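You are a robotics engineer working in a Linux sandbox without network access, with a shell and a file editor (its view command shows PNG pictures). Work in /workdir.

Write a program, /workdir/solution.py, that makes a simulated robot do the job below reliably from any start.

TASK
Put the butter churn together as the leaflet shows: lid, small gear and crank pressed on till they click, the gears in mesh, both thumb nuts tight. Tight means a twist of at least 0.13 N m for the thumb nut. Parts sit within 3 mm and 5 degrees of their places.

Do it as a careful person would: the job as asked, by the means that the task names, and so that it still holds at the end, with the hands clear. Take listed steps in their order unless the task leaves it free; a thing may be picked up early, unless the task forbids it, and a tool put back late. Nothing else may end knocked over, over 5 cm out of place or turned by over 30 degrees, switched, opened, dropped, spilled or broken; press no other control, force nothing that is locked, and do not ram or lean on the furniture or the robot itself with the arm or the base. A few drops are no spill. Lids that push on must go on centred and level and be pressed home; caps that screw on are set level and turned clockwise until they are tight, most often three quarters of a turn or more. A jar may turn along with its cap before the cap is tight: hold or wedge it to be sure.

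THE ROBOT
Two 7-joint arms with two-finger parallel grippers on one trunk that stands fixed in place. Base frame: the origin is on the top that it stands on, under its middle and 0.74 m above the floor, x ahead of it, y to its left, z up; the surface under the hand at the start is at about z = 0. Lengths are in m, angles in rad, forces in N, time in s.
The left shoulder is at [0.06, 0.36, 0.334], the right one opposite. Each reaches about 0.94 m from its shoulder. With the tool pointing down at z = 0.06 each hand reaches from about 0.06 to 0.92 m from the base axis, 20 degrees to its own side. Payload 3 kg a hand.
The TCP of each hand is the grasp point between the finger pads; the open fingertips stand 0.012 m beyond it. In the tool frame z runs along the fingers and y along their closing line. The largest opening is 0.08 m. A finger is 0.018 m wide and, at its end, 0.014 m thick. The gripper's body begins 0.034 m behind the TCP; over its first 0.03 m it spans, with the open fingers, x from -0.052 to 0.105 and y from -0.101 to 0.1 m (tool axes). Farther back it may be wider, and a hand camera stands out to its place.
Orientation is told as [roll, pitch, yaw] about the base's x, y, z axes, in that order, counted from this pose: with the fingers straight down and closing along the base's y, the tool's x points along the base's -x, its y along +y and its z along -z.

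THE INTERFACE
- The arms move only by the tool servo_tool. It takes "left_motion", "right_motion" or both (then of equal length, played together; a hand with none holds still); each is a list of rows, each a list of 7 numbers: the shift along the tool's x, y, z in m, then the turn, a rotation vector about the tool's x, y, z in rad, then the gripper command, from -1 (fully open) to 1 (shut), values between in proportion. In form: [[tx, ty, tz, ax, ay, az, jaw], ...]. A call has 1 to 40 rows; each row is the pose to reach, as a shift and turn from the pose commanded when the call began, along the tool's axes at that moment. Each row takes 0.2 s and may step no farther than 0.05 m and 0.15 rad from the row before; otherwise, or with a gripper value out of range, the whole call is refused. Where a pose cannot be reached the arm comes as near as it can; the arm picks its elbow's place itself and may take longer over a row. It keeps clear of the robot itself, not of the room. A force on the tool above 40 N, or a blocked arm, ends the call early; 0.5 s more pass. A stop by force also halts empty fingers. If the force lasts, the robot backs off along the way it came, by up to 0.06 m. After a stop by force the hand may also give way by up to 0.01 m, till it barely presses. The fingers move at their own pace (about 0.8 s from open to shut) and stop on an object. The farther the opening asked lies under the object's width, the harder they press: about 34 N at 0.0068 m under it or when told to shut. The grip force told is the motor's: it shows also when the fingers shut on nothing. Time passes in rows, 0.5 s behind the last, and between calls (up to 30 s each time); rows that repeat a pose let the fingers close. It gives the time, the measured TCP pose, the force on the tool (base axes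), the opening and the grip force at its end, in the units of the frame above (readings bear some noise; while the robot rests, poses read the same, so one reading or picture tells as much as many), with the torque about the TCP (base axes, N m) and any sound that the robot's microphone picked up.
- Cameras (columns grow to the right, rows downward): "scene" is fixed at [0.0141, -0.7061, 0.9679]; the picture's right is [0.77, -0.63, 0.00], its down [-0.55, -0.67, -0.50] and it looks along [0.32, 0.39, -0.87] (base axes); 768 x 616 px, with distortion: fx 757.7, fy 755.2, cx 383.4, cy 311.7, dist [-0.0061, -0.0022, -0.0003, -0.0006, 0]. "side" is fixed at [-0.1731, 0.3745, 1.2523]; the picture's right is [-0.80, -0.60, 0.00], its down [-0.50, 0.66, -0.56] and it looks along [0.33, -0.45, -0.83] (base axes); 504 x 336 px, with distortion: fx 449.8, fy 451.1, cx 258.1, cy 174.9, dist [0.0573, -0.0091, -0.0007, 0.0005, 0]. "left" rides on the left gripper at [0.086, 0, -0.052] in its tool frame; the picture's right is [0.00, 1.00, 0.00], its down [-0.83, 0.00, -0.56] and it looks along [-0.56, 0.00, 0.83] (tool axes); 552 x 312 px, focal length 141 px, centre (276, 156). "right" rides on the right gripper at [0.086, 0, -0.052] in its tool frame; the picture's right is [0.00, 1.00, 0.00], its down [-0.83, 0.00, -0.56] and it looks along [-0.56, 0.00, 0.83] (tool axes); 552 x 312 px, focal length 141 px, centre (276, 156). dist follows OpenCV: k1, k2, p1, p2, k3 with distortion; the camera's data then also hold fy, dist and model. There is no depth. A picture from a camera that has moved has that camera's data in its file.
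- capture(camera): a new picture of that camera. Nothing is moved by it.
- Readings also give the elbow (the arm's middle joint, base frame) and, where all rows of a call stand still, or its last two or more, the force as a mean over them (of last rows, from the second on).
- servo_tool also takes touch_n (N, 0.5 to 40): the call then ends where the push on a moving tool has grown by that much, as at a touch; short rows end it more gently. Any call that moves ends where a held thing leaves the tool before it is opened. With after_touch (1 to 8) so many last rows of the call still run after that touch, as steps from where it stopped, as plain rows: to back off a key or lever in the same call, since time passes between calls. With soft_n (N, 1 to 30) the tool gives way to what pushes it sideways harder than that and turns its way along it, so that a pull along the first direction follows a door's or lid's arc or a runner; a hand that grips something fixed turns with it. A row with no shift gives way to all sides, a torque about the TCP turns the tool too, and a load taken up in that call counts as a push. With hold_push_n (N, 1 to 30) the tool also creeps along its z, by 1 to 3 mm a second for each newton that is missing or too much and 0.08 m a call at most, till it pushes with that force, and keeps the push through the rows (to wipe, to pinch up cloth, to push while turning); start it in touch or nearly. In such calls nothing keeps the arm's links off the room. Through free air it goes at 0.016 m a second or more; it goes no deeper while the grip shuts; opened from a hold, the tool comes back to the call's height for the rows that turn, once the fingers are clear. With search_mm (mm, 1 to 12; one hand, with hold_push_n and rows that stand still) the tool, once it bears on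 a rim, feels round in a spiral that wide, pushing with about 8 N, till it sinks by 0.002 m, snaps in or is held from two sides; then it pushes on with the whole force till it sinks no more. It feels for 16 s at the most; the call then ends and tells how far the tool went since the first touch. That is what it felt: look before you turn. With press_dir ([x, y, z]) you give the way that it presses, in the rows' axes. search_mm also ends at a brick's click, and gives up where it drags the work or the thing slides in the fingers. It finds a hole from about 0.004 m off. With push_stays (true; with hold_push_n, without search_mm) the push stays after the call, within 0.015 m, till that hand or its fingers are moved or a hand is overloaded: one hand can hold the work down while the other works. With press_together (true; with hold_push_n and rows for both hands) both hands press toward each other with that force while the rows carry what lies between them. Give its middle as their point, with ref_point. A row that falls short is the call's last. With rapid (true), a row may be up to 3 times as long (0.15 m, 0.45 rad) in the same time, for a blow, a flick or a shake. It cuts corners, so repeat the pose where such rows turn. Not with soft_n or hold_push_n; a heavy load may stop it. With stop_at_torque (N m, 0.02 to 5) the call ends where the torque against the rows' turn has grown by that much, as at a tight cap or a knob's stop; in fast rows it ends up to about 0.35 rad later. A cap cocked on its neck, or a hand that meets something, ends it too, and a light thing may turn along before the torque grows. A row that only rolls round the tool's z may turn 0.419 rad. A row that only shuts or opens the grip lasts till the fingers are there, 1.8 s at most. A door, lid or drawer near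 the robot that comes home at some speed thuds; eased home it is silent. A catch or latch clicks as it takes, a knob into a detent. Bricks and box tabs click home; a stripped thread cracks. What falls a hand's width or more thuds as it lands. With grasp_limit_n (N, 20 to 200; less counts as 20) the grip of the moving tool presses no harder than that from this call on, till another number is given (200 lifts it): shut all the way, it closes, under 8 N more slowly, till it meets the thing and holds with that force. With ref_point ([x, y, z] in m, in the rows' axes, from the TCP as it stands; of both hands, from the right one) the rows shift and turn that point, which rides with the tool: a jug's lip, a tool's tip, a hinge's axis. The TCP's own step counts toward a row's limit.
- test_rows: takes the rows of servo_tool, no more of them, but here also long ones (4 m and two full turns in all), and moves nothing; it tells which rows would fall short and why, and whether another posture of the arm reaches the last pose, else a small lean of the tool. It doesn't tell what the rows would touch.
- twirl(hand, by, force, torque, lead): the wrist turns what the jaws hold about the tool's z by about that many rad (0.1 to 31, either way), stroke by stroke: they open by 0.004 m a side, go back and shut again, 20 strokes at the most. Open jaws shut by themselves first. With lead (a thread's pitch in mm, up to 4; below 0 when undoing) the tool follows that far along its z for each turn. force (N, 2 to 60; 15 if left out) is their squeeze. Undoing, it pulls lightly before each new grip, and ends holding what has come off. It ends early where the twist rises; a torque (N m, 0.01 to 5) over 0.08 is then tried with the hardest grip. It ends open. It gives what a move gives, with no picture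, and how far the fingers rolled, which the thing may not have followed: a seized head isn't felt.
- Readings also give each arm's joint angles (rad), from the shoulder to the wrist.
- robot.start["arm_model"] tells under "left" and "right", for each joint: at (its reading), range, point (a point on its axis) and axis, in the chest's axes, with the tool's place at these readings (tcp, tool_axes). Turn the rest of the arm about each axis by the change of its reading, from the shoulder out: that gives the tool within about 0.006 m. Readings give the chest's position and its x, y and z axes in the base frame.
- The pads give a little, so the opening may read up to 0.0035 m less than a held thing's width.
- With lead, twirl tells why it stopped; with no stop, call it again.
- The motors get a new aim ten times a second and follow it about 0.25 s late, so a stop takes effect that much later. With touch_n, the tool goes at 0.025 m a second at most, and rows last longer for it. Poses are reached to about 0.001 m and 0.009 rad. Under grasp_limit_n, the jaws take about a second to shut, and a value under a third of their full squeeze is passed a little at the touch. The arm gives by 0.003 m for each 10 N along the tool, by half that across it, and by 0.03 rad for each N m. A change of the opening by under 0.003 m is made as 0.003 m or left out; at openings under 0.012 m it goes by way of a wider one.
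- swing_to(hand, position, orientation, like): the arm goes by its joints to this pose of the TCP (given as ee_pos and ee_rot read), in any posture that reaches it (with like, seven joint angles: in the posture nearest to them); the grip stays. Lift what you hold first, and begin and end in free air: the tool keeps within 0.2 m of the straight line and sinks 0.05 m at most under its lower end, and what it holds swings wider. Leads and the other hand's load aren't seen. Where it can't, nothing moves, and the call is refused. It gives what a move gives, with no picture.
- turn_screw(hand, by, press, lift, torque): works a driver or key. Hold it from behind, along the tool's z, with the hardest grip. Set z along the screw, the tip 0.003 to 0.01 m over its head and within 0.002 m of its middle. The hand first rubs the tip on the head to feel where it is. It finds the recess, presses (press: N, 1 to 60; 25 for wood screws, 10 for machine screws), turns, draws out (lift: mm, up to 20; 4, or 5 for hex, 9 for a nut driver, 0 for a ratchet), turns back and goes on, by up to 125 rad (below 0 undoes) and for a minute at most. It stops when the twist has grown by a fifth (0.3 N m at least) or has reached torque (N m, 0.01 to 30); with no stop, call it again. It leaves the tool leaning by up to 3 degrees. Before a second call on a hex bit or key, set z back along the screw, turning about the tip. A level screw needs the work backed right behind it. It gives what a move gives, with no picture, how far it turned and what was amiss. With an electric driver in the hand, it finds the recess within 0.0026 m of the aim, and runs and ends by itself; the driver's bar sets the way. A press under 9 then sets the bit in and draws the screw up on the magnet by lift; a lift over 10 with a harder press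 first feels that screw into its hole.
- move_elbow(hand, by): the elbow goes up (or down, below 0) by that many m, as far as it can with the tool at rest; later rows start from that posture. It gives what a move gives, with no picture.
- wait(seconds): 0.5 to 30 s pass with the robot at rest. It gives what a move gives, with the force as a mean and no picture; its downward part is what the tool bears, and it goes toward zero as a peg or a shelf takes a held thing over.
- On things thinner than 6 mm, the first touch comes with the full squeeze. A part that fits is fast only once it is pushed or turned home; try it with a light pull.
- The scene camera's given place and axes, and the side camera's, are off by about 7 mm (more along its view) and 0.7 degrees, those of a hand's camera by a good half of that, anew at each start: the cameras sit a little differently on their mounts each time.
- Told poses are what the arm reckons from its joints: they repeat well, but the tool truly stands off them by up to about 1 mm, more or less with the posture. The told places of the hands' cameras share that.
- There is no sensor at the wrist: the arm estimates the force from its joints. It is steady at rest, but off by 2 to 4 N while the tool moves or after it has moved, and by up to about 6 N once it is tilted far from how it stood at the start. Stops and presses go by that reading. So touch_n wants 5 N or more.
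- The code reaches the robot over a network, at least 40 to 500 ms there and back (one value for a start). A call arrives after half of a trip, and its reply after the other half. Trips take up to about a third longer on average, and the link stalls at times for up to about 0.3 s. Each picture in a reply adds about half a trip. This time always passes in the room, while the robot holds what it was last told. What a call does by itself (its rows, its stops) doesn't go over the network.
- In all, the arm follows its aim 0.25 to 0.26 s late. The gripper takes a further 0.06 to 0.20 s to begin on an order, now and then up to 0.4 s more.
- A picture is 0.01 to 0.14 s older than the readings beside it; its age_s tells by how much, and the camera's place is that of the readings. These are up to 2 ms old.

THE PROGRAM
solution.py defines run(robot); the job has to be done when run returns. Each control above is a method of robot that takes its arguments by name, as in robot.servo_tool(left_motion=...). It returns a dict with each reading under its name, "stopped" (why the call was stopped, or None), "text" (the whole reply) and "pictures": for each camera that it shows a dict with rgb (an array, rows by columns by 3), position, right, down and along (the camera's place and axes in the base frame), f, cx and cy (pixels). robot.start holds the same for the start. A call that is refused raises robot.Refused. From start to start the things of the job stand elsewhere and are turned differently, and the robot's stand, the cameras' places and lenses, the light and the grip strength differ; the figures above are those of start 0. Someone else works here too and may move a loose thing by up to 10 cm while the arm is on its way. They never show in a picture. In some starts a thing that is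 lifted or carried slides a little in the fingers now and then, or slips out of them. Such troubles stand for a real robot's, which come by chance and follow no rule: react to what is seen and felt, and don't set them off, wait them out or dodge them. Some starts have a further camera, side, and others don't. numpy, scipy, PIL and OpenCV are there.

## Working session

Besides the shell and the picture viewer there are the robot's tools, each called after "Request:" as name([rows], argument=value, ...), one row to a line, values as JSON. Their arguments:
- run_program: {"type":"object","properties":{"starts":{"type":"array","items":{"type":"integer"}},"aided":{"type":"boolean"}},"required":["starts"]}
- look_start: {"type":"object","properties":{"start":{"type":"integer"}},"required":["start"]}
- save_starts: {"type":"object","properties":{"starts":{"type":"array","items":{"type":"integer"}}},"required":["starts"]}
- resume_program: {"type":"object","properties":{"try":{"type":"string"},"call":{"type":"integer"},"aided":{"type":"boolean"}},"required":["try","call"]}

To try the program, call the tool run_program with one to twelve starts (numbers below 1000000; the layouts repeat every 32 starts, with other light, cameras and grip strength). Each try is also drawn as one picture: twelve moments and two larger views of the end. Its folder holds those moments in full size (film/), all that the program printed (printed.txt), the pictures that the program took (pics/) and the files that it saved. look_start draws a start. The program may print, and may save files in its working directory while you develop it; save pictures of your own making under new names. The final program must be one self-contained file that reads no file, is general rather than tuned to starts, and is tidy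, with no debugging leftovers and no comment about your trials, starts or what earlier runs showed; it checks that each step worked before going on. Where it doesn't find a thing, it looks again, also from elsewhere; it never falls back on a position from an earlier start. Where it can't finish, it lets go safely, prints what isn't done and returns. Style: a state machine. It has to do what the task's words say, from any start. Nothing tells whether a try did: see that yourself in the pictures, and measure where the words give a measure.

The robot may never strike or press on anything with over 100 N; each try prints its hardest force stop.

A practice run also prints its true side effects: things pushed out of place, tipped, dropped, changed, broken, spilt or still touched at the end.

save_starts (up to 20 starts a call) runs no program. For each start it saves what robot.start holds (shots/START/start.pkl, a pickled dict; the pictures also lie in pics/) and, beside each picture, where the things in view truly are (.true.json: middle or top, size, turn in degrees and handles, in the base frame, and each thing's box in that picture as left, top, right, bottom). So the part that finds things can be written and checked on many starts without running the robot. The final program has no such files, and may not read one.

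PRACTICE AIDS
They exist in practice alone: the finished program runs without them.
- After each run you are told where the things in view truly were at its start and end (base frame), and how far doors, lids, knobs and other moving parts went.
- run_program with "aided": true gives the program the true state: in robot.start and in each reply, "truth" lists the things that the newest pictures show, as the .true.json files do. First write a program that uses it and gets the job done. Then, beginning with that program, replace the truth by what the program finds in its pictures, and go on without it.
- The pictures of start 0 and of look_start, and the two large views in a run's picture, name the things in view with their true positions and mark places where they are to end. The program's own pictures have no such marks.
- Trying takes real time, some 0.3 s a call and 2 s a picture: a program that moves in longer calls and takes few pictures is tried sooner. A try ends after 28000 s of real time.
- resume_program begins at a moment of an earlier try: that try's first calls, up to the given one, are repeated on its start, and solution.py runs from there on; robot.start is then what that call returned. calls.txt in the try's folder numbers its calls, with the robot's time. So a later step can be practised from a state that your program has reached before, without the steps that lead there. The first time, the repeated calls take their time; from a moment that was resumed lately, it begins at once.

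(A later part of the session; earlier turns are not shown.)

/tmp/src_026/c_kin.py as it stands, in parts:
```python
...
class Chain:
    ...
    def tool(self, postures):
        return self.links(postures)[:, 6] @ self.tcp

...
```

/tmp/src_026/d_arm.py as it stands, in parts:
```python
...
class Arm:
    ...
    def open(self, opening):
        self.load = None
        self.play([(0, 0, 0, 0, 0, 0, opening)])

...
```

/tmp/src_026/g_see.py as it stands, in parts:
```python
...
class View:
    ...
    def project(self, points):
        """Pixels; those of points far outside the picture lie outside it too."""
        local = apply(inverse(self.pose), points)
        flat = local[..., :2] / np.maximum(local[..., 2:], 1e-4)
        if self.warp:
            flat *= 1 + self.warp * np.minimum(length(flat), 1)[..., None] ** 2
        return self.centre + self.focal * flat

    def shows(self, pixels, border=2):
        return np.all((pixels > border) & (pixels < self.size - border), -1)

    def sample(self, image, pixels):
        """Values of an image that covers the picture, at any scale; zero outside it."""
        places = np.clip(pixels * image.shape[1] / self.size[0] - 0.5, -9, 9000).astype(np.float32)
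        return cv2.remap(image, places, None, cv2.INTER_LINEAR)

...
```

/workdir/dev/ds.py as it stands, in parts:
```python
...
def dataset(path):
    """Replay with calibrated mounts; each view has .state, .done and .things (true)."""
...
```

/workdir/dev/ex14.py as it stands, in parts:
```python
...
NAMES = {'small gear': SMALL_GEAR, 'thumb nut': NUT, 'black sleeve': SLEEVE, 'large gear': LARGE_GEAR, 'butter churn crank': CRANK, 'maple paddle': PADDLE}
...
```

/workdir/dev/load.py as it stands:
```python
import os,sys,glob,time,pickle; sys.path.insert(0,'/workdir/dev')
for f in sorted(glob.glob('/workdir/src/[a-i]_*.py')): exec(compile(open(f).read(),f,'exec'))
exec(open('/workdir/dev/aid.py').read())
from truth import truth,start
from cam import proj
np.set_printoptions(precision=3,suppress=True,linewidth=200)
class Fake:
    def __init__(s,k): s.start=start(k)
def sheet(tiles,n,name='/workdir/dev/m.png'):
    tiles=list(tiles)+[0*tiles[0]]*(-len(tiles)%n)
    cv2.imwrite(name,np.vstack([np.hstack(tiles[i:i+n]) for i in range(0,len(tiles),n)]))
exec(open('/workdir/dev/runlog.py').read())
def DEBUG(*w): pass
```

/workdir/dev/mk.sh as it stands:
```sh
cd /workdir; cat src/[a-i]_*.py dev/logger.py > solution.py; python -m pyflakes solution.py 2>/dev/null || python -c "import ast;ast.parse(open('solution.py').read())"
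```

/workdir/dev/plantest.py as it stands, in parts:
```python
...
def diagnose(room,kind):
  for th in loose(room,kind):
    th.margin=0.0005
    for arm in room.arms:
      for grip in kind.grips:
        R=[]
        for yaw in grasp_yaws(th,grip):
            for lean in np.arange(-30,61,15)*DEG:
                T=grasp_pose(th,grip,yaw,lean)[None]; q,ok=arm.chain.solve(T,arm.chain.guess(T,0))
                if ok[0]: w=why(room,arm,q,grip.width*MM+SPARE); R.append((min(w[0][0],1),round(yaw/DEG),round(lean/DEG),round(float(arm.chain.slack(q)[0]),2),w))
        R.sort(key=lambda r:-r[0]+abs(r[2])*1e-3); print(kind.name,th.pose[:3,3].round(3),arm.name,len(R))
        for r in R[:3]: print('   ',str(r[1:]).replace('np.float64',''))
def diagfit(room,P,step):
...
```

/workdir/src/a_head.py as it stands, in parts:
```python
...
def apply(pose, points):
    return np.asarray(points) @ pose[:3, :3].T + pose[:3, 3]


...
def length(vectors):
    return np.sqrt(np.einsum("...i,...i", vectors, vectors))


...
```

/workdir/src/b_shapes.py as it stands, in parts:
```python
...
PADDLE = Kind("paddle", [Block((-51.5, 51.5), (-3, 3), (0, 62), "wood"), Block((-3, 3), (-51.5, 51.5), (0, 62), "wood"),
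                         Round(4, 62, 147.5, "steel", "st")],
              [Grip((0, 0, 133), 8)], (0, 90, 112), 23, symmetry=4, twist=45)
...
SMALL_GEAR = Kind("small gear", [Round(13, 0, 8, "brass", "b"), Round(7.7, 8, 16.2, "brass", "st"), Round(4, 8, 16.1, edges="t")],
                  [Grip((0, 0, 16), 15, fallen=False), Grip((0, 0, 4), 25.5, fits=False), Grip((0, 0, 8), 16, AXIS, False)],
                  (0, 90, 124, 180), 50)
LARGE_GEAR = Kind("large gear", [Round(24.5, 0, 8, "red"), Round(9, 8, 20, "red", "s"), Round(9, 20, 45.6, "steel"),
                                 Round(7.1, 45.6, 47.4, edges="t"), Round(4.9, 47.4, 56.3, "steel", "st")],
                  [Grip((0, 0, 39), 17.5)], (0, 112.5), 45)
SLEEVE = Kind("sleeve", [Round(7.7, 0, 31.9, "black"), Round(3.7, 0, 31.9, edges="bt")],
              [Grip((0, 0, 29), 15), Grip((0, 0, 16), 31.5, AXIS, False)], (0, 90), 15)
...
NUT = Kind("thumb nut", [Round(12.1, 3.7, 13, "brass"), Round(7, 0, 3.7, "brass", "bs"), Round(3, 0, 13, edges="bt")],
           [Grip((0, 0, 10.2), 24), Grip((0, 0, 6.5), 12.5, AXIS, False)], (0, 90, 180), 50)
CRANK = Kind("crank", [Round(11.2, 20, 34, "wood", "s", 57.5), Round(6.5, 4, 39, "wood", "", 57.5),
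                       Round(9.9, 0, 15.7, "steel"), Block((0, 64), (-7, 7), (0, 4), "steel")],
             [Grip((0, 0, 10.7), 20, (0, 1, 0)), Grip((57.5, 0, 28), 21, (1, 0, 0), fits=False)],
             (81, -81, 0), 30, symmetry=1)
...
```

```bash
cd /workdir && export OMP_NUM_THREADS=1 && python dev/t36.py 027 "small gear,sleeve,large gear,crank,paddle" | sed 's/np.float64//g; s/None/-/g'
```

```text
small gear
132@26 0^ true0 take(l52 z24 g14.4 t0) h1.36,1.37/0 h1.56,1.58/83 down(l-30 z20 83>86 zc14 F1) => 91
144@25 0^ true0 take(l52 z24 g14.4 t0) h1.36,1.39/0 h1.49,1.59/83 down(l-30 z18 82>87 zc14 F-2) => -
144@637 0^ true0 take(l53 z23 g14.4 t0) h1.33,1.35/0 h1.52,1.6/83 down(l-30 z19 82>85 zc15 F-3) => 93
148@25 0^ true0 take(l53 z24 g14.3 t0) h1.33,1.38/0 h1.62,1.69/82 down(l-30 z20 83>83 zc15 F2) => 90
155@25 0^ true0 take(l-30 z24 g14.3 t0) h1.19,1.53/0+5 h1.42,1.56/77 down(l47 z22 78>78 zc15 F-0) => 90
155@276 0^ true0 take(l52 z24 g14.5 t0) h1.47,1.52/0 h1.42,1.43/83 down(l-30 z20 83>84 zc15 F1) => 90
156@27 0^ true0 take(l52 z24 g14.7 t0) h1.12,1.12/0 h1.23,1.24/82 down(l-30 z20 82>83 zc14 F0) => 90
159@74 0^ true0 take(l53 z24 g14.5 t0) h1.24,1.26/0 h1.46,1.5/82 down(l-30 z20 82>83 zc14 F-0) => 90
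132@181 124^ true127 take(l30 z22 g26.4 t127) h1.53,1.56/127 h1.61,1.63/176 down(l-26 z19 176>176 zc9 F1) => -
132@475 124^ true123 take(l30 z21 g25.4 t124) h1.5,1.69/124+5 h1.55,1.61/177 down(l-23 z21 177>177 zc8 F1) => -
144@491 124^ true126 take(l-15 z20 g23.7 t126) h0.73,0.74/126 REC
148@84 124^ true127 take(l30 z21 g26.4 t127) h1.57,1.63/127 h1.55,1.75/177+7 down(l-26 z19 176>179 zc8 F0) => -
155@220 124^ true123 take(l15 z20 g25.5 t123) LEFT REC
155@419 124^ true126 take(l23 z21 g25.7 t126) LEFT REC
155@513 124^ true127 take(l-15 z20 g26.2 t127) h0.74,0.84/127 h0.87,0.99/72 down(l41 z23 72>71 zc15 F-0) => 124
156@252 124^ true126 take(l-15 z20 g25.5 t126) h0.68,0.79/126 h0.58,0.58/178 REC
156@343 124^ true126 take(l-15 z20 g24.6 t125) h0.92,0.93/125 h0.96,0.98/141 down(l41 z19 141>141 zc11 F2) => 127
156@504 124^ true125 take(l-15 z20 g24.2 t132) h0.95,1.01/132 h0.93,0.94/92 down(l41 z24 91>92 zc13 F3) => 93
159@269 124^ true127 take(l30 z21 g26.0 t127) h1.46,1.46/127 h1.29,1.33/177 down(l-26 z19 177>178 zc8 F0) => 180
159@496 124^ true127 take(l-15 z20 g26.0 t127) h0.56,0.58/127 REC
159@684 124^ true127 take(l-15 z20 g26.5 t127) h0.72,0.72/127 h0.6,0.61/174 REC
155@536 124v true124 take(l15 z21 g15.8 t91) REC
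156@482 124v true127 take(l0 z17 g24.9 t127) h0.7,0.78/127 h0.59,0.82/138-12 down(l34 z15 138>138 zc13 F-1) => 125
132@223 180v true176 take(l-30 z21 g26.4 t180) h1.39,1.5/180 h1.73,1.92/105+3 down(l45 z20 105>105 zc13 F1) => 180
132@430 180v true180 take(l45 z21 g25.4 t180) h0.68,0.8/180 h0.62,0.63/128 down(l-8 z21 127>127 zc11 F1) => 123
132@583 180v true177 take(l45 z20 g25.4 t180) h0.47,0.62/180 h0.78,0.8/108 down(l-27 z20 108>108 zc13 F2) => 180
132@631 180v true180 take(l-30 z20 g25.7 t179) h1.76,1.82/179 h1.79,1.89/105 down(l45 z17 106>106 zc13 F3) => -
144@241 180v true180 take(l-30 z20 g25.5 t180) h1.54,1.69/180 h1.58,1.65/105 down(l45 z19 105>105 zc13 F0) => -
148@102 180v true179 take(l-30 z20 g0.0 t-) REC
148@250 180v true180 take(l45 z20 g0.0 t-) REC
148@263 180v true180 take(l45 z20 g0.0 t-) REC
148@295 180v true180 take(l-30 z20 g0.0 t-) REC
148@382 180v true180 take(l45 z20 g0.0 t-) REC
148@465 180v true180 take(l-30 z20 g0.0 t-) REC
148@479 180v true180 take(l-30 z20 g0.0 t-) REC
148@578 180v true180 take(l-30 z20 g0.0 t-) REC
148@590 180v true180 take(l-30 z20 g0.0 t-) REC
148@682 180v true180 take(l-30 z20 g0.0 t-) REC
148@693 180v true180 take(l-30 z20 g0.0 t-) REC
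148@785 180v true180 take(l-30 z20 g0.0 t-) REC
148@798 180v true180 take(l-30 z20 g0.0 t-) REC
156@682 180v true180 take(l-30 z20 g26.0 t180) h1.36,1.57/180+4 LEFT REC
159@293 180v true180 take(l-30 z20 g26.0 t180) h1.32,1.41/180 h1.58,1.68/105 down(l45 z18 105>105 zc13 F1) => -
159@475 180v true180 take(l45 z20 g25.5 t180) h0.47,0.77/180-2 h0.8,0.82/130 down(l-5 z21 130>130 zc11 F1) => 127
132@129 90^ true91 take(l8 z19 g25.2 t91) h1.3,1.33/91 h1.3,1.37/121 down(l-22 z18 121>121 zc11 F4) => 127
144@114 90^ true105 REC
148@46 90^ true90 take(l7 z19 g25.1 t90) h0.86,0.9/90 h1.21,1.28/120 down(l-23 z19 120>120 zc12 F2) => 127
155@114 90^ true90 take(l8 z19 g25.3 t90) h1.19,1.31/90 h1.12,1.21/128 down(l-30 z19 127>127 zc11 F-0) => 123
155@396 90^ true90 take(l22 z21 g25.5 t91) h1.15,1.19/91 h1.31,1.34/129 down(l-15 z20 128>128 zc11 F0) => 126
155@658 90^ true90 take(l7 z19 g25.3 t90) h1.13,1.14/90 h1.02,1.08/128 down(l-30 z19 128>127 zc11 F1) => 123
156@123 90^ true90 take(l-0 z18 g25.3 t90) h0.45,0.67/90-3 h0.76,0.81/135 down(l40 z19 135>134 zc11 F1) => 126
159@165 90^ true90 take(l7 z19 g26.0 t91) h0.66,0.86/91+14 h0.87,1.02/114 down(l31 z18 115>114 zc12 F-1) => 127
144@441 90v true105 take(l-30 z21 g26.3 t179) h0.78,0.78/179 h0.73,0.75/120 down(l30 z29 120>120 zc12 F2) => 126
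144@599 90v true90 take(l45 z21 g25.5 t91) h1.4,1.41/91 h1.37,1.46/26 down(l-23 z16 27>26 zc13 F-1) => 0
155@623 90v true91 take(l0 z18 g15.8 t90) h1.45,1.46/90 h1.42,1.44/90 down(l-5 z18 90>90 zc14 F0) => 90
156@527 90v true93 take(l-15 z20 g15.8 t90) REC
156@540 90v true93 take(l-15 z20 g15.8 t91) REC
156@650 90v true91 take(l-15 z20 g15.8 t90) REC
156@666 90v true90 take(l-15 z20 g15.8 t90) REC
159@442 90v true105 REC
sleeve
132@147 0^ true0 take(l-38 z37 g14.6 t0) h2.32,2.33/0 h2.23,2.23/83 down(l45 z15 83>83 zc10 F1) => 90
132@242 0^ true0 take(l-38 z38 g14.6 t0) h2.37,2.37/0 h2.21,2.22/83 down(l45 z15 82>82 zc11 F0) => 90
144@129 0^ true0 take(l-37 z37 g14.4 t0) h2.46,2.51/0 h2.2,2.21/82 down(l45 z15 82>84 zc9 F-1) => 90
144@259 0^ true0 take(l-37 z37 g14.4 t-) h2.39,2.43/- h2.26,2.26/- down(l45 z15 ->- zc- F-1) => -
148@64 0^ true0 take(l-38 z37 g14.6 t1) h2.25,2.39/1 h2.34,2.51/83+2 down(l45 z15 83>83 zc11 F3) => 90
148@116 0^ true0 take(l45 z37 g14.9 t-) h1.17,1.21/- h1.66,1.67/- down(l-30 z17 ->- zc- F-0) => -
148@406 0^ true0 take(l45 z37 g0.0 t-) REC
148@607 0^ true0 take(l45 z37 g0.0 t-) REC
148@814 0^ true0 take(l45 z37 g0.0 t-) REC
155@133 0^ true0 take(l-37 z37 g15.0 t1) h1.53,1.62/1 h1.86,1.95/83 down(l45 z15 82>84 zc9 F2) => 90
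155@294 0^ true0 take(l-37 z36 g15.0 t0) h1.91,2.18/0+2 LEFT REC
155@640 0^ true0 take(l-30 z37 g14.5 t0) h2.18,2.26/0 h2.0,2.07/75 down(l45 z18 75>81 zc11 F0) => 90
156@147 0^ true0 take(l-38 z37 g15.0 t0) h1.83,1.9/0 h2.18,2.19/82 down(l45 z15 83>83 zc10 F2) => 90
159@183 0^ true0 take(l-38 z37 g14.5 t0) h2.04,2.3/1+0 h1.9,2.01/82 down(l45 z17 82>83 zc10 F-2) => 90
159@310 0^ true0 take(l-37 z37 g15.0 t-) h2.21,2.28/- h1.98,1.99/- down(l45 z15 ->- zc- F1) => -
132@496 90v true90 take(l45 z17 g14.9 t-) h2.35,2.35/- h2.27,2.29/- down(l-37 z33 ->- zc- F2) => -
132@655 90v true90 take(l38 z17 g14.9 t-) h2.17,2.21/- h2.1,2.15/- down(l-37 z35 ->- zc- F3) => -
144@558 90v true90 take(l45 z17 g14.8 t90) h2.2,2.21/90 h2.36,2.38/8 down(l-38 z34 8>7 zc17 F0) => 0
144@657 90v true90 take(l45 z17 g14.8 t90) h2.19,2.21/93 h2.05,2.24/11+5 down(l-37 z35 11>11 zc17 F2) => 0
148@275 90v true90 take(l45 z18 g14.6 t-) h2.49,2.49/- h2.33,2.35/- down(l-38 z34 ->- zc- F2) => -
148@490 90v true90 take(l15 z16 g0.0 t-) REC
148@707 90v true90 take(l-23 z17 g14.3 t-) h0.47,0.5/- REC
155@485 90v true90 take(l45 z17 g15.0 t90) h1.95,1.97/90 h2.11,2.11/7 down(l-37 z33 8>8 zc17 F2) => 0
155@551 90v true90 take(l45 z18 g15.0 t90) h1.71,1.71/90 h1.74,1.84/172 down(l-37 z35 172>172 zc17 F-1) => 180
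159@456 90v true90 take(l45 z17 g14.7 t90) h2.03,2.06/90 h1.96,2.08/8 down(l-38 z34 8>8 zc17 F-1) => 0
159@562 90v true90 take(l-15 z16 g14.7 t90) h1.11,1.11/90 h0.93,0.99/15 down(l60 z33 15>15 zc17 F-1) => 0
crank
132@676 0^ true0 take(l38 z19 g20.9 t-) h1.48,1.54/- h1.67,1.72/- down(l-45 z70 ->- zc- F2) => -
144@679 0^ true0 take(l-37 z36 g20.7 t0) h1.25,1.28/0 LEFT REC
148@420 0^ true180 take(l37 z19 g20.8 t-) h1.58,1.58/- h1.53,1.77/--9 down(l-45 z69 ->- zc- F1) => -
148@826 0^ true180 take(l38 z19 g20.8 t-) h1.61,1.62/- h1.42,1.43/- down(l-45 z70 ->- zc- F3) => -
155@577 0^ true0 take(l38 z18 g20.9 t0) h1.5,1.64/2 h1.43,1.5/84 down(l-45 z71 85>84 zc39 F0) => 82
156@552 0^ true0 take(l38 z18 g20.9 t0) h1.0,1.05/0 h1.13,1.24/83 down(l-45 z70 83>82 zc38 F-2) => 82
159@586 0^ true0 take(l45 z36 g20.8 t0) h1.33,1.33/0 h1.45,1.45/75 down(l-31 z19 75>81 zc13 F-1) => 81
132@262 81v true81 take(l45 z22 g20.4 t81) h1.51,1.55/81 h1.47,1.69/2+10 down(l-36 z34 2>2 zc21 F2) => 0
144@279 81v true81 take(l-15 z21 g20.4 t-) h1.13,1.44/-+4 h1.2,1.3/- down(l63 z37 ->- zc- F-2) => -
148@142 81v true81 take(l45 z22 g20.1 t-) h1.84,1.81/- h1.54,1.85/-+9 down(l-36 z34 ->- zc- F2) => -
148@620 81v take(l-23 z74 g20.8 t-) h1.65,1.95/--2 h1.89,1.9/- down(l54 z15 ->- zc- F5) => -
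155@356 81v true81 take(l45 z22 g20.2 t81) h1.25,1.37/81 h1.13,1.37/0+14 down(l-36 z34 1>0 zc20 F-1) => 0
156@365 81v true81 take(l45 z23 g20.0 t81) h1.45,1.65/81-5 h1.35,1.55/5+10 down(l-31 z37 5>5 zc21 F2) => 0
159@329 81v true81 take(l45 z23 g20.3 t-) h1.25,1.29/- h1.22,1.24/- down(l-35 z35 ->- zc- F-1) => -
paddle
132@282 0^ true0 take(l45 z141 g7.4 t0) h1.14,1.19/0 h0.74,0.92/82-3 down(l-38 z55 82>86 zc48 F2 nostop) REC
144@303 0^ true0 take(l45 z141 g7.0 t-) h1.13,1.22/- h0.98,1.02/- down(l-46 z46 ->- zc- F-0 nostop) REC
148@163 0^ true0 take(l45 z141 g7.1 t-) h1.26,1.32/- h1.13,1.39/--3 down(l-45 z39 ->- zc- F0 nostop) REC
148@441 0^ true0 take(l-45 z141 g8.1 t-) h0.89,0.88/- h0.94,1.01/- down(l45 z36 ->- zc- F2) => -
155@376 0^ true0 take(l45 z141 g7.0 t0) h1.2,1.3/0 h1.15,1.28/90 down(l-45 z54 87>91 zc52 F-1) => 90
156@383 0^ true0 take(l45 z142 g7.3 t0) h0.91,0.98/0 h0.94,1.24/90-4 down(l-46 z43 90>95 zc46 F-0 nostop) REC
156@572 0^ true0 take(l-45 z141 g7.5 t0) h0.7,1.01/0-2 h0.84,0.84/92 down(l48 z44 93>98 zc48 F4 nostop) REC
159@349 0^ true0 take(l-45 z141 g7.5 t-) h0.94,1.05/- h1.08,1.32/--1 down(l45 z35 ->- zc- F1 nostop) REC
159@608 0^ true0 take(l-45 z141 g7.0 t0) h0.97,1.11/0 h0.85,1.01/90-2 down(l45 z32 90>98 zc35 F3 nostop) REC
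148@642 90v true180 take(l45 z46 g6.8 t-) h1.17,1.2/- h1.11,1.17/- down(l-45 z136 ->- zc- F3) => -
155@598 90v true90 take(l45 z47 g7.0 t90) h0.88,1.16/88-4 h1.12,1.17/2 down(l-42 z136 1>1 zc75 F-0) => 0
```

```bash
cd /workdir && export OMP_NUM_THREADS=1 && cat > dev/mkds.py <<'E'
# crops of small parts with truth -> /tmp/ds_<run>.pkl
exec(open('/workdir/dev/ds.py').read())
out=[]
for path in sys.argv[2:]:
    R=dataset(path); beliefs={e[0]:e[3] for e in R.log if e[1]=='note' and e[3][1]=='belief'}
    for v in R.views:
        for t in v.truth or []:
            k=NAMES[t['name']]; c=np.array(t['centre'])
            if k not in (NUT,SMALL_GEAR,SLEEVE,CRANK,LARGE_GEAR,PADDLE): continue
            d=length(c-v.pose[:3,3]); px=v.project(c); held=v.gap<0.03 and length(c-v.tool[:3,3])<0.02+0.03*(k is CRANK) and v.state in('STAGE','AIM')
            if not v.shows(px,15) or d>0.42 or (c[2]>0.08 and not held): continue
            if not held and v.sample(v.free,px[None,None])[0,0]<0.9: continue
            b=beliefs.get(v.n); pose=None
            if b:
                cand=[p for name,p in b[2]+b[3] if name==k.name and length(apply(p,k.middle)-c)<0.012]
                pose=cand[0] if cand else None
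            out.append(dict(run=path,n=v.n,kind=k.name,tilt=t['tilt'],yaw=t['yaw'],c=c,d=d,held=held,state=v.state,belief=pose))
pickle.dump(out,open(sys.argv[1],'wb'))
from collections import Counter
print(sorted(Counter((o['kind'],'held' if o['held'] else 'near' if o['d']<0.2 else 'far',int(round(o['tilt']/15)*15)) for o in out).items()))
E
timeout 550 python dev/mkds.py /tmp/ds.pkl runs/027_start* runs/026_start117 runs/024_start105
```

```text
[(('crank', 'far', 0), 52), (('crank', 'far', 75), 226), (('crank', 'held', 0), 10), (('crank', 'held', 15), 1), (('crank', 'held', 75), 5), (('crank', 'held', 90), 3), (('crank', 'near', 0), 15), (('crank', 'near', 75), 13), (('large gear', 'far', 0), 240), (('large gear', 'held', 0), 6), (('large gear', 'near', 0), 9), (('paddle', 'far', 0), 185), (('paddle', 'far', 90), 13), (('paddle', 'near', 0), 11), (('paddle', 'near', 90), 6), (('sleeve', 'far', 0), 275), (('sleeve', 'far', 90), 81), (('sleeve', 'far', 180), 10), (('sleeve', 'held', 0), 9), (('sleeve', 'held', 15), 4), (('sleeve', 'held', 90), 6), (('sleeve', 'held', 165), 1), (('sleeve', 'near', 0), 21), (('sleeve', 'near', 90), 23), (('sleeve', 'near', 180), 1), (('small gear', 'far', 0), 52), (('small gear', 'far', 90), 60), (('small gear', 'far', 120), 49), (('small gear', 'far', 180), 15), (('small gear', 'held', 0), 12), (('small gear', 'held', 30), 1), (('small gear', 'held', 75), 5), (('small gear', 'held', 90), 15), (('small gear', 'held', 105), 5), (('small gear', 'held', 120), 16), (('small gear', 'held', 135), 9), (('small gear', 'held', 180), 16), (('small gear', 'near', 0), 11), (('small gear', 'near', 90), 21), (('small gear', 'near', 120), 24), (('small gear', 'near', 180), 8), (('thumb nut', 'far', 0), 288), (('thumb nut', 'far', 90), 37), (('thumb nut',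 'far', 180), 9), (('thumb nut', 'held', 0), 18), (('thumb nut', 'held', 75), 1), (('thumb nut', 'held', 90), 2), (('thumb nut', 'held', 105), 1), (('thumb nut', 'held', 150), 2), (('thumb nut', 'held', 165), 1), (('thumb nut', 'held', 180), 4), (('thumb nut', 'near', 0), 22), (('thumb nut', 'near', 90), 8), (('thumb nut', 'near', 180), 2)]
```

```bash
cd /workdir; ls; wc -l src/*.py; bash dev/mk.sh; wc -l solution.py; ls runs | tail -20
```

```text
dev
pics
runs
shots
solution.py
src
start0
   95 src/a_head.py
  310 src/b_shapes.py
  120 src/c_kin.py
  116 src/d_arm.py
  174 src/e_room.py
  239 src/f_plan.py
  175 src/g_see.py
  326 src/h_find.py
  389 src/i_job.py
 1944 total
1972 solution.py
023_start78
024_start102
024_start105
024_start108
024_start90
024_start93
024_start97
025_start102
026_start103
026_start107
026_start109
026_start111
026_start117
026_start140
027_start132
027_start144
027_start148
027_start155
027_start156
027_start159
```

```bash
cd /workdir; cat src/a_head.py src/b_shapes.py
```

```text
"""Puts the butter churn together with two arms, from what their cameras show.

Lengths are in metres, angles in radians, poses are 4 x 4 matrices in the base frame.
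The tables of shapes are written in millimetres.
"""
from copy import copy
from dataclasses import dataclass, replace
from enum import Enum, auto
from functools import cache, cached_property
from itertools import product
from operator import itemgetter

import cv2
import numpy as np
from scipy.spatial.distance import cdist
from scipy.spatial.transform import Rotation

MM = 1e-3
DEG = np.pi / 180
first = itemgetter(0)


class Trouble(Exception):
    """A step did not work out; the state machine decides what to do about it."""


class Blocked(Trouble):
    """There is no clear way to where an arm was to go; it has not set out."""


# ---------------------------------------------------------------- poses

def shift(x=0.0, y=0.0, z=0.0):
    pose = np.eye(4)
    pose[:3, 3] = x, y, z
    return pose


def turn(x=0.0, y=0.0, z=0.0):
    pose = np.eye(4)
    pose[:3, :3] = cv2.Rodrigues(np.array([x, y, z], float))[0]
    return pose


def inverse(pose):
    return np.linalg.inv(pose)


def apply(pose, points):
    return np.asarray(points) @ pose[:3, :3].T + pose[:3, 3]


def rotvec(pose):
    return Rotation.from_matrix(pose[..., :3, :3]).as_rotvec()


def heading(pose):
    return np.arctan2(pose[1, 0], pose[0, 0])


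def tilt(pose):
    return np.arccos(np.clip(pose[2, 2], -1, 1))


def wrap(angle):
    return (angle + np.pi) % (2 * np.pi) - np.pi


def length(vectors):
    return np.sqrt(np.einsum("...i,...i", vectors, vectors))


def unit(vectors):
    return vectors / np.maximum(length(vectors), 1e-12)[..., None]


def grid(*axes):
    return np.stack(np.meshgrid(*axes, indexing="ij"), -1).reshape(-1, len(axes))


def beads(start, end, radius, count):
    """A row of spheres (x, y, z, radius)."""
    return np.c_[np.linspace(start, end, count), np.full(count, radius)]


DOWN = turn(y=np.pi)
ROUND = np.arange(0, 360, 15) * DEG
OUTWARDS = np.c_[np.cos(ROUND), np.sin(ROUND), 0 * ROUND]


def pointing(x, y, z, yaw, lean=0.0):
    """The tool's pose, fingers down; a lean above zero raises the hand's camera."""
    return shift(x, y, z) @ turn(z=yaw) @ turn(y=lean) @ DOWN


# ---------------------------------------------------------------- shapes

def _outside(*excess):
    """Signed distance from how far a point exceeds each of a solid's bounds."""
    excess = np.stack(excess)
    return np.sqrt((np.maximum(excess, 0) ** 2).sum(0)) + np.minimum(excess.max(0), 0)


def _slab(origin, rays, low, high):
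    """Where rays enter and leave the space between two bounds."""
    rays = np.where(np.abs(rays) < 1e-9, 1e-9, rays)
    first, second = (low - origin) / rays, (high - origin) / rays
    return np.minimum(first, second), np.maximum(first, second)


def _line(start, end, step):
    """Points along an edge, each with the edge's direction."""
    start, end = np.asarray(start), np.asarray(end)
    count = int(length(end - start) / step) + 1
    shares = (np.arange(count)[:, None] + 0.5) / count
    return np.c_[start + shares * (end - start), np.tile(unit(end - start), (count, 1))]


class Round:
    """An upright cylinder. Its edges that show are named by b(ottom), s(ides) and t(op)."""

    def __init__(self, radius, bottom, top, colour=None, edges="bst", x=0.0, y=0.0):
        self.radius, self.colour, self.edges = radius * MM, colour, edges
        self.low, self.high = np.array([(x - radius, y - radius, bottom), (x + radius, y + radius, top)]) * MM

    @property
    def middle(self):
        return (self.low + self.high)[:2] / 2

    def corners(self):
        return np.vstack([(*self.middle, z) + self.radius * OUTWARDS for z in (self.low[2], self.high[2])])

    def distance(self, p):
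        return _outside(length(p[..., :2] - self.middle) - self.radius,
                        np.maximum(self.low[2] - p[..., 2], p[..., 2] - self.high[2]))

    def hit(self, origin, rays):
        start = origin[:2] - self.middle
        speed = (rays[:, :2] ** 2).sum(1) + 1e-12
        nearest = -(rays[:, :2] @ start) / speed
        half = nearest ** 2 - (start @ start - self.radius ** 2) / speed
        enter, leave = _slab(origin[2], rays[:, 2], self.low[2], self.high[2])
        enter = np.maximum(enter, nearest - np.sqrt(np.abs(half)))
        leave = np.minimum(leave, nearest + np.sqrt(np.abs(half)))
        return np.where((half > 0) & (enter < leave) & (enter > 0), enter, np.inf)

    def outline(self, eye, step):
        angles = np.linspace(0, 2 * np.pi, int(2 * np.pi * self.radius / step) + 4, endpoint=False)
        cos, sin = np.cos(angles), np.sin(angles)
        ring = self.middle + self.radius * np.c_[cos, sin]
        rows = [np.c_[ring, 0 * cos + z, -sin, cos, 0 * cos]
                for z, name in ((self.low[2], "b"), (self.high[2], "t")) if name in self.edges]
        x, y = eye[:2] - self.middle
        if "s" in self.edges and np.hypot(x, y) > self.radius:
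            for angle in np.arctan2(y, x) + np.array([-1, 1]) * np.arccos(self.radius / np.hypot(x, y)):
                foot = self.middle + self.radius * np.array([np.cos(angle), np.sin(angle)])
                rows.append(_line([*foot, self.low[2]], [*foot, self.high[2]], step))
        return rows


class Block:
    """A box along its part's axes. Its edges that show are named as a cylinder's."""

    def __init__(self, xs, ys, zs, colour=None, edges="bst"):
        self.low, self.high = np.array([xs, ys, zs]).T * MM
        self.colour, self.edges = colour, edges

    def corners(self):
        return grid(*np.c_[self.low, self.high])

    def distance(self, p):
        return _outside(*np.moveaxis(np.maximum(self.low - p, p - self.high), -1, 0))

    def hit(self, origin, rays):
        enter, leave = _slab(origin, rays, self.low, self.high)
        enter = enter.max(1)
        return np.where((enter < leave.min(1)) & (enter > 0), enter, np.inf)

    def outline(self, eye, step):
        (x0, y0, z0), (x1, y1, z1) = self.low, self.high
        corners = [(x0, y0), (x1, y0), (x1, y1), (x0, y1)]
        return [_line(start, end, step) for a, b in zip(corners, corners[1:] + corners[:1])
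                for name, start, end in (("b", (*a, z0), (*b, z0)), ("s", (*a, z0), (*a, z1)),
                                         ("t", (*a, z1), (*b, z1))) if name in self.edges]


class Balls:
    """A set of spheres (x, y, z, radius)."""

    colour = None

    def __init__(self, spheres):
        self.centres, self.radii = spheres[:, :3], spheres[:, 3]
        self.low = (self.centres - self.radii[:, None]).min(0)
        self.high = (self.centres + self.radii[:, None]).max(0)

    def distance(self, p):
        return (cdist(p, self.centres) - self.radii).min(1)

    def hit(self, origin, rays):
        offsets = self.centres - origin
        nearest = rays @ offsets.T
        half = nearest ** 2 - (offsets ** 2).sum(1) + self.radii ** 2
        enter = nearest - np.sqrt(np.abs(half))
        return np.where((half > 0) & (enter > 0), enter, np.inf).min(1)


class Shape:
    """Solids that move together."""

    def __init__(self, *solids):
        self.solids = solids
        self.bounds = Block(*np.c_[np.min([s.low for s in solids], 0), np.max([s.high for s in solids], 0)] / MM)

    def distance(self, pose, points, limit=np.inf):
        """How far the points are from it; beyond the limit, a lower bound will do."""
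        local = apply(inverse(pose), points)
        distances = self.bounds.distance(local)
        near = distances < limit
        if near.any():
            distances[near] = np.min([solid.distance(local[near]) for solid in self.solids], 0)
        return distances

    def hit(self, pose, origin, rays, opaque=False):
        """How far rays of unit length go before they meet it, or else its opaque solids."""
        origin, rays = apply(inverse(pose), origin), rays @ pose[:3, :3]
        enter, leave = _slab(origin, rays, self.bounds.low, self.bounds.high)
        near = enter.max(1) <= leave.min(1)
        depths = np.full(len(rays), np.inf)
        for solid in self.solids:
            if not (opaque and solid.colour == "glass"):
                depths[near] = np.minimum(depths[near], solid.hit(origin, rays[near]))
        return depths

    def spheres(self):
        """Spheres that cover it roughly."""
        size = self.bounds.high - self.bounds.low
        counts = np.ceil(size / max(0.02, size.max() / 5))
        centres = self.bounds.low + (grid(*map(np.arange, counts)) + 0.5) * size / counts
        radius = 0.6 * (size / counts).max()
        centres = centres[self.distance(np.eye(4), centres) < radius]
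        return np.c_[centres, np.full(len(centres), radius)]


# ---------------------------------------------------------------- the parts and their places

@dataclass
class Grip:
    """Where the middle of the pads goes, and the closing line; without one, any way round the part's axis.

    Not with every grip can the part be put on, or be taken when it has fallen over.
    """
    point: tuple
    width: float
    across: tuple = None
    fits: bool = True
    fallen: bool = True

    def line(self, pose):
        """The closing line on a part in that pose, or None if any will do."""
        if self.across:
            return pose[:3, :3] @ self.across
        return np.cross(pose[:3, 2], (0, 0, 1)) if abs(pose[2, 2]) < 0.9 else None


class Kind(Shape):
    """A part: its solids, its grips and how it may rest.

    Its tilts at rest are in degrees; let go at no more than the steady tilt, it settles upright.
    """

    def __init__(self, name, solids, grips=(), tilts=(0,), steady=20, symmetry=0, twist=0):
        super().__init__(*solids)
        self.name, self.grips, self.symmetry = name, grips, symmetry
        self.corners = np.vstack([solid.corners() for solid in solids])
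        self.middle = (self.bounds.low + self.bounds.high) / 2
        self.rests = [self.lowering(rest) @ rest for rest in (turn(x=each * DEG) @ turn(z=twist * DEG) for each in tilts)]
        self.basins = [(abs(each) * DEG, (15.5 if each else steady + 0.5) * DEG) for each in tilts]

    def lowering(self, pose):
        """The shift that brings it from that pose down to the table."""
        return shift(z=-apply(pose, self.corners)[:, 2].min())

    def settle(self, pose):
        """The pose in which it comes to rest when let go in that one, and whether that outcome is sure."""
        share, rest = min((abs(rest - tilt(pose)) / width, rest) for rest, width in self.basins)
        pivot = shift(*apply(pose, self.middle))
        pose = pivot @ turn(*unit(np.cross((0, 0, 1), pose[:3, 2])) * (rest - tilt(pose))) @ inverse(pivot) @ pose
        return self.lowering(pose) @ pose, share <= 1

    @cached_property
    def samples(self):
        """Points spread through its solids, by colour; the larger a solid looks, the more it has. A lid hides glass."""
        spread = (np.arange(1, 200)[:, None] * (0.8192, 0.671, 0.5497) + 0.5) % 1
        found = {}
        for solid in self.solids:
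            size = np.sort(solid.high - solid.low)
            points = solid.low + spread * (solid.high - solid.low)
            points = points[solid.distance(points) < -min(size[0] / 5, 2 * MM)][:int(min(np.sqrt(size[1] * size[2]), 0.15) / MM / 2)]
            if solid.colour:
                found[solid.colour] = np.vstack([found.get(solid.colour, points[:0]), points])
        return {colour: points for colour, points in found.items() if colour != "glass" or "pale" not in found}


def _post(radius, bottom, top, colour, edges="bst", ys=0.0):
    return [Round(radius, bottom, top, colour, edges, x, ys) for x in (-42, 42)]


AXIS = (0, 0, 1)
LEAFLET = Kind("leaflet", [Block((-210, 210), (-3, 3), (0, 328), "pale"), Block((-210, 210), (0, 70), (60, 290))],
               tilts=[-36], symmetry=1)
LEAFLET_HEIGHT = 0.265
JAR = Kind("jar", [Round(58, 0, 125, "glass"), Round(54, 8, 125, "glass", "t")])
PADDLE = Kind("paddle", [Block((-51.5, 51.5), (-3, 3), (0, 62), "wood"), Block((-3, 3), (-51.5, 51.5), (0, 62), "wood"),
                         Round(4, 62, 147.5, "steel", "st")],
              [Grip((0, 0, 133), 8)], (0, 90, 112), 23, symmetry=4, twist=45)
LID = Kind("lid", [Round(60.8, 8, 12.5, "pale", "t"), Round(54, 0, 8, edges=""), Round(11.2, 12.5, 20, "brass", "b"),
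                   Round(11.9, 20, 24.9, "brass", "st"), Round(4.4, 20, 25, edges="t"), Round(7.9, 13, 24.6, "brass", y=36),
                   Round(3, 25, 43, "steel", "st", y=36), *_post(2.9, 13, 67.5, "steel", "st")],
           [Grip((0, 0, 21.7), 23)], symmetry=1)
SMALL_GEAR = Kind("small gear", [Round(13, 0, 8, "brass", "b"), Round(7.7, 8, 16.2, "brass", "st"), Round(4, 8, 16.1, edges="t")],
                  [Grip((0, 0, 16), 15, fallen=False), Grip((0, 0, 4), 25.5, fits=False), Grip((0, 0, 8), 16, AXIS, False)],
                  (0, 90, 124, 180), 50)
LARGE_GEAR = Kind("large gear", [Round(24.5, 0, 8, "red"), Round(9, 8, 20, "red", "s"), Round(9, 20, 45.6, "steel"),
                                 Round(7.1, 45.6, 47.4, edges="t"), Round(4.9, 47.4, 56.3, "steel", "st")],
                  [Grip((0, 0, 39), 17.5)], (0, 112.5), 45)
SLEEVE = Kind("sleeve", [Round(7.7, 0, 31.9, "black"), Round(3.7, 0, 31.9, edges="bt")],
              [Grip((0, 0, 29), 15), Grip((0, 0, 16), 31.5, AXIS, False)], (0, 90), 15)
BRIDGE = Kind("bridge", [Block((-54, 54), (-11, 11), (0, 9), "green"), Block((-16, 16), (11, 52), (0, 9), "green"),
                         Round(12.3, 0, 9, edges="t", y=36), Round(9.4, 0, 9, edges="t", y=36), *_post(6.1, 0, 9.1, None, "t"),
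                         *_post(3.1, 0, 9.1, None, "t")],
              [Grip((0, 20.5, 8.7), 62.5, (0, 1, 0)), Grip((0, 26, 8.7), 31.5, (1, 0, 0))], symmetry=1)
NUT = Kind("thumb nut", [Round(12.1, 3.7, 13, "brass"), Round(7, 0, 3.7, "brass", "bs"), Round(3, 0, 13, edges="bt")],
           [Grip((0, 0, 10.2), 24), Grip((0, 0, 6.5), 12.5, AXIS, False)], (0, 90, 180), 50)
CRANK = Kind("crank", [Round(11.2, 20, 34, "wood", "s", 57.5), Round(6.5, 4, 39, "wood", "", 57.5),
                       Round(9.9, 0, 15.7, "steel"), Block((0, 64), (-7, 7), (0, 4), "steel")],
             [Grip((0, 0, 10.7), 20, (0, 1, 0)), Grip((57.5, 0, 28), 21, (1, 0, 0), fits=False)],
             (81, -81, 0), 30, symmetry=1)


@dataclass
class Step:
    """A step of the leaflet: the part's foot in the churn's frame, and its height where the part first meets the churn."""
    kind: Kind
    seat: tuple
    entry: float
    clicks: bool = False
    thread: float = 0.0

    def pose(self):
        return shift(*np.array(self.seat) * MM)


STEPS = [Step(PADDLE, (0, 0, 8), 125), Step(LID, (0, 0, 117), 156, True), Step(SMALL_GEAR, (0, 0, 143), 156, True),
         Step(LARGE_GEAR, (0, 36, 142), 161), Step(SLEEVE, (42, 0, 130), 185), Step(SLEEVE, (-42, 0, 130), 185),
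         Step(BRIDGE, (0, 0, 162), 199), Step(NUT, (42, 0, 171), 185, thread=6), Step(NUT, (-42, 0, 171), 185, thread=6),
         Step(CRANK, (0, 36, 190), 199, True)]


def moved(solid, offset):
    twin = copy(solid)
    twin.low, twin.high = solid.low + offset, solid.high + offset
    return twin


@cache
def churn_after(count):
    """The jar with that many parts on. Of the paddle, which may stand turned any way, it has the shaft alone."""
    solids = [moved(solid, step.pose()[:3, 3]) for step in STEPS[:count]
              for solid in (step.kind.solids[-1:] if step.kind is PADDLE else step.kind.solids)]
    return Kind("churn", [*solids[1:], *JAR.solids, *solids[:1]], symmetry=int(count > 1))


@dataclass(eq=False)
class Thing:
    """A shape at a place, the room that the arms leave round it, and how often the eyes have revised how it rests."""
    kind: Shape
    pose: np.ndarray
    margin: float = 0.006
    revisions: int = 0

    @property
    def upright(self):
        return self.pose[2, 2] > 0.99

    @property
    def centre(self):
        return apply(self.pose, self.kind.middle)

    def turned(self, angle, about=None):
        """Its pose after a turn on the table, about its centre or another point."""
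        pivot = shift(*(self.centre if about is None else about))
        return pivot @ turn(z=angle) @ inverse(pivot) @ self.pose

    def way_from(self, pose):
        """How far it has come from that pose, with any turn that shows."""
        axes = [0, 2] if self.kind.symmetry == 1 else [2]
        return length(self.centre - apply(pose, self.kind.middle)) + 0.03 * length((self.pose - pose)[:3, axes].T).max()

    def rim(self):
        """The points of its footprint that lie farthest out, all the way round."""
        footprint = apply(self.pose, self.kind.corners) * (1, 1, 0)
        return footprint[(footprint @ OUTWARDS.T).argmax(0)]
```

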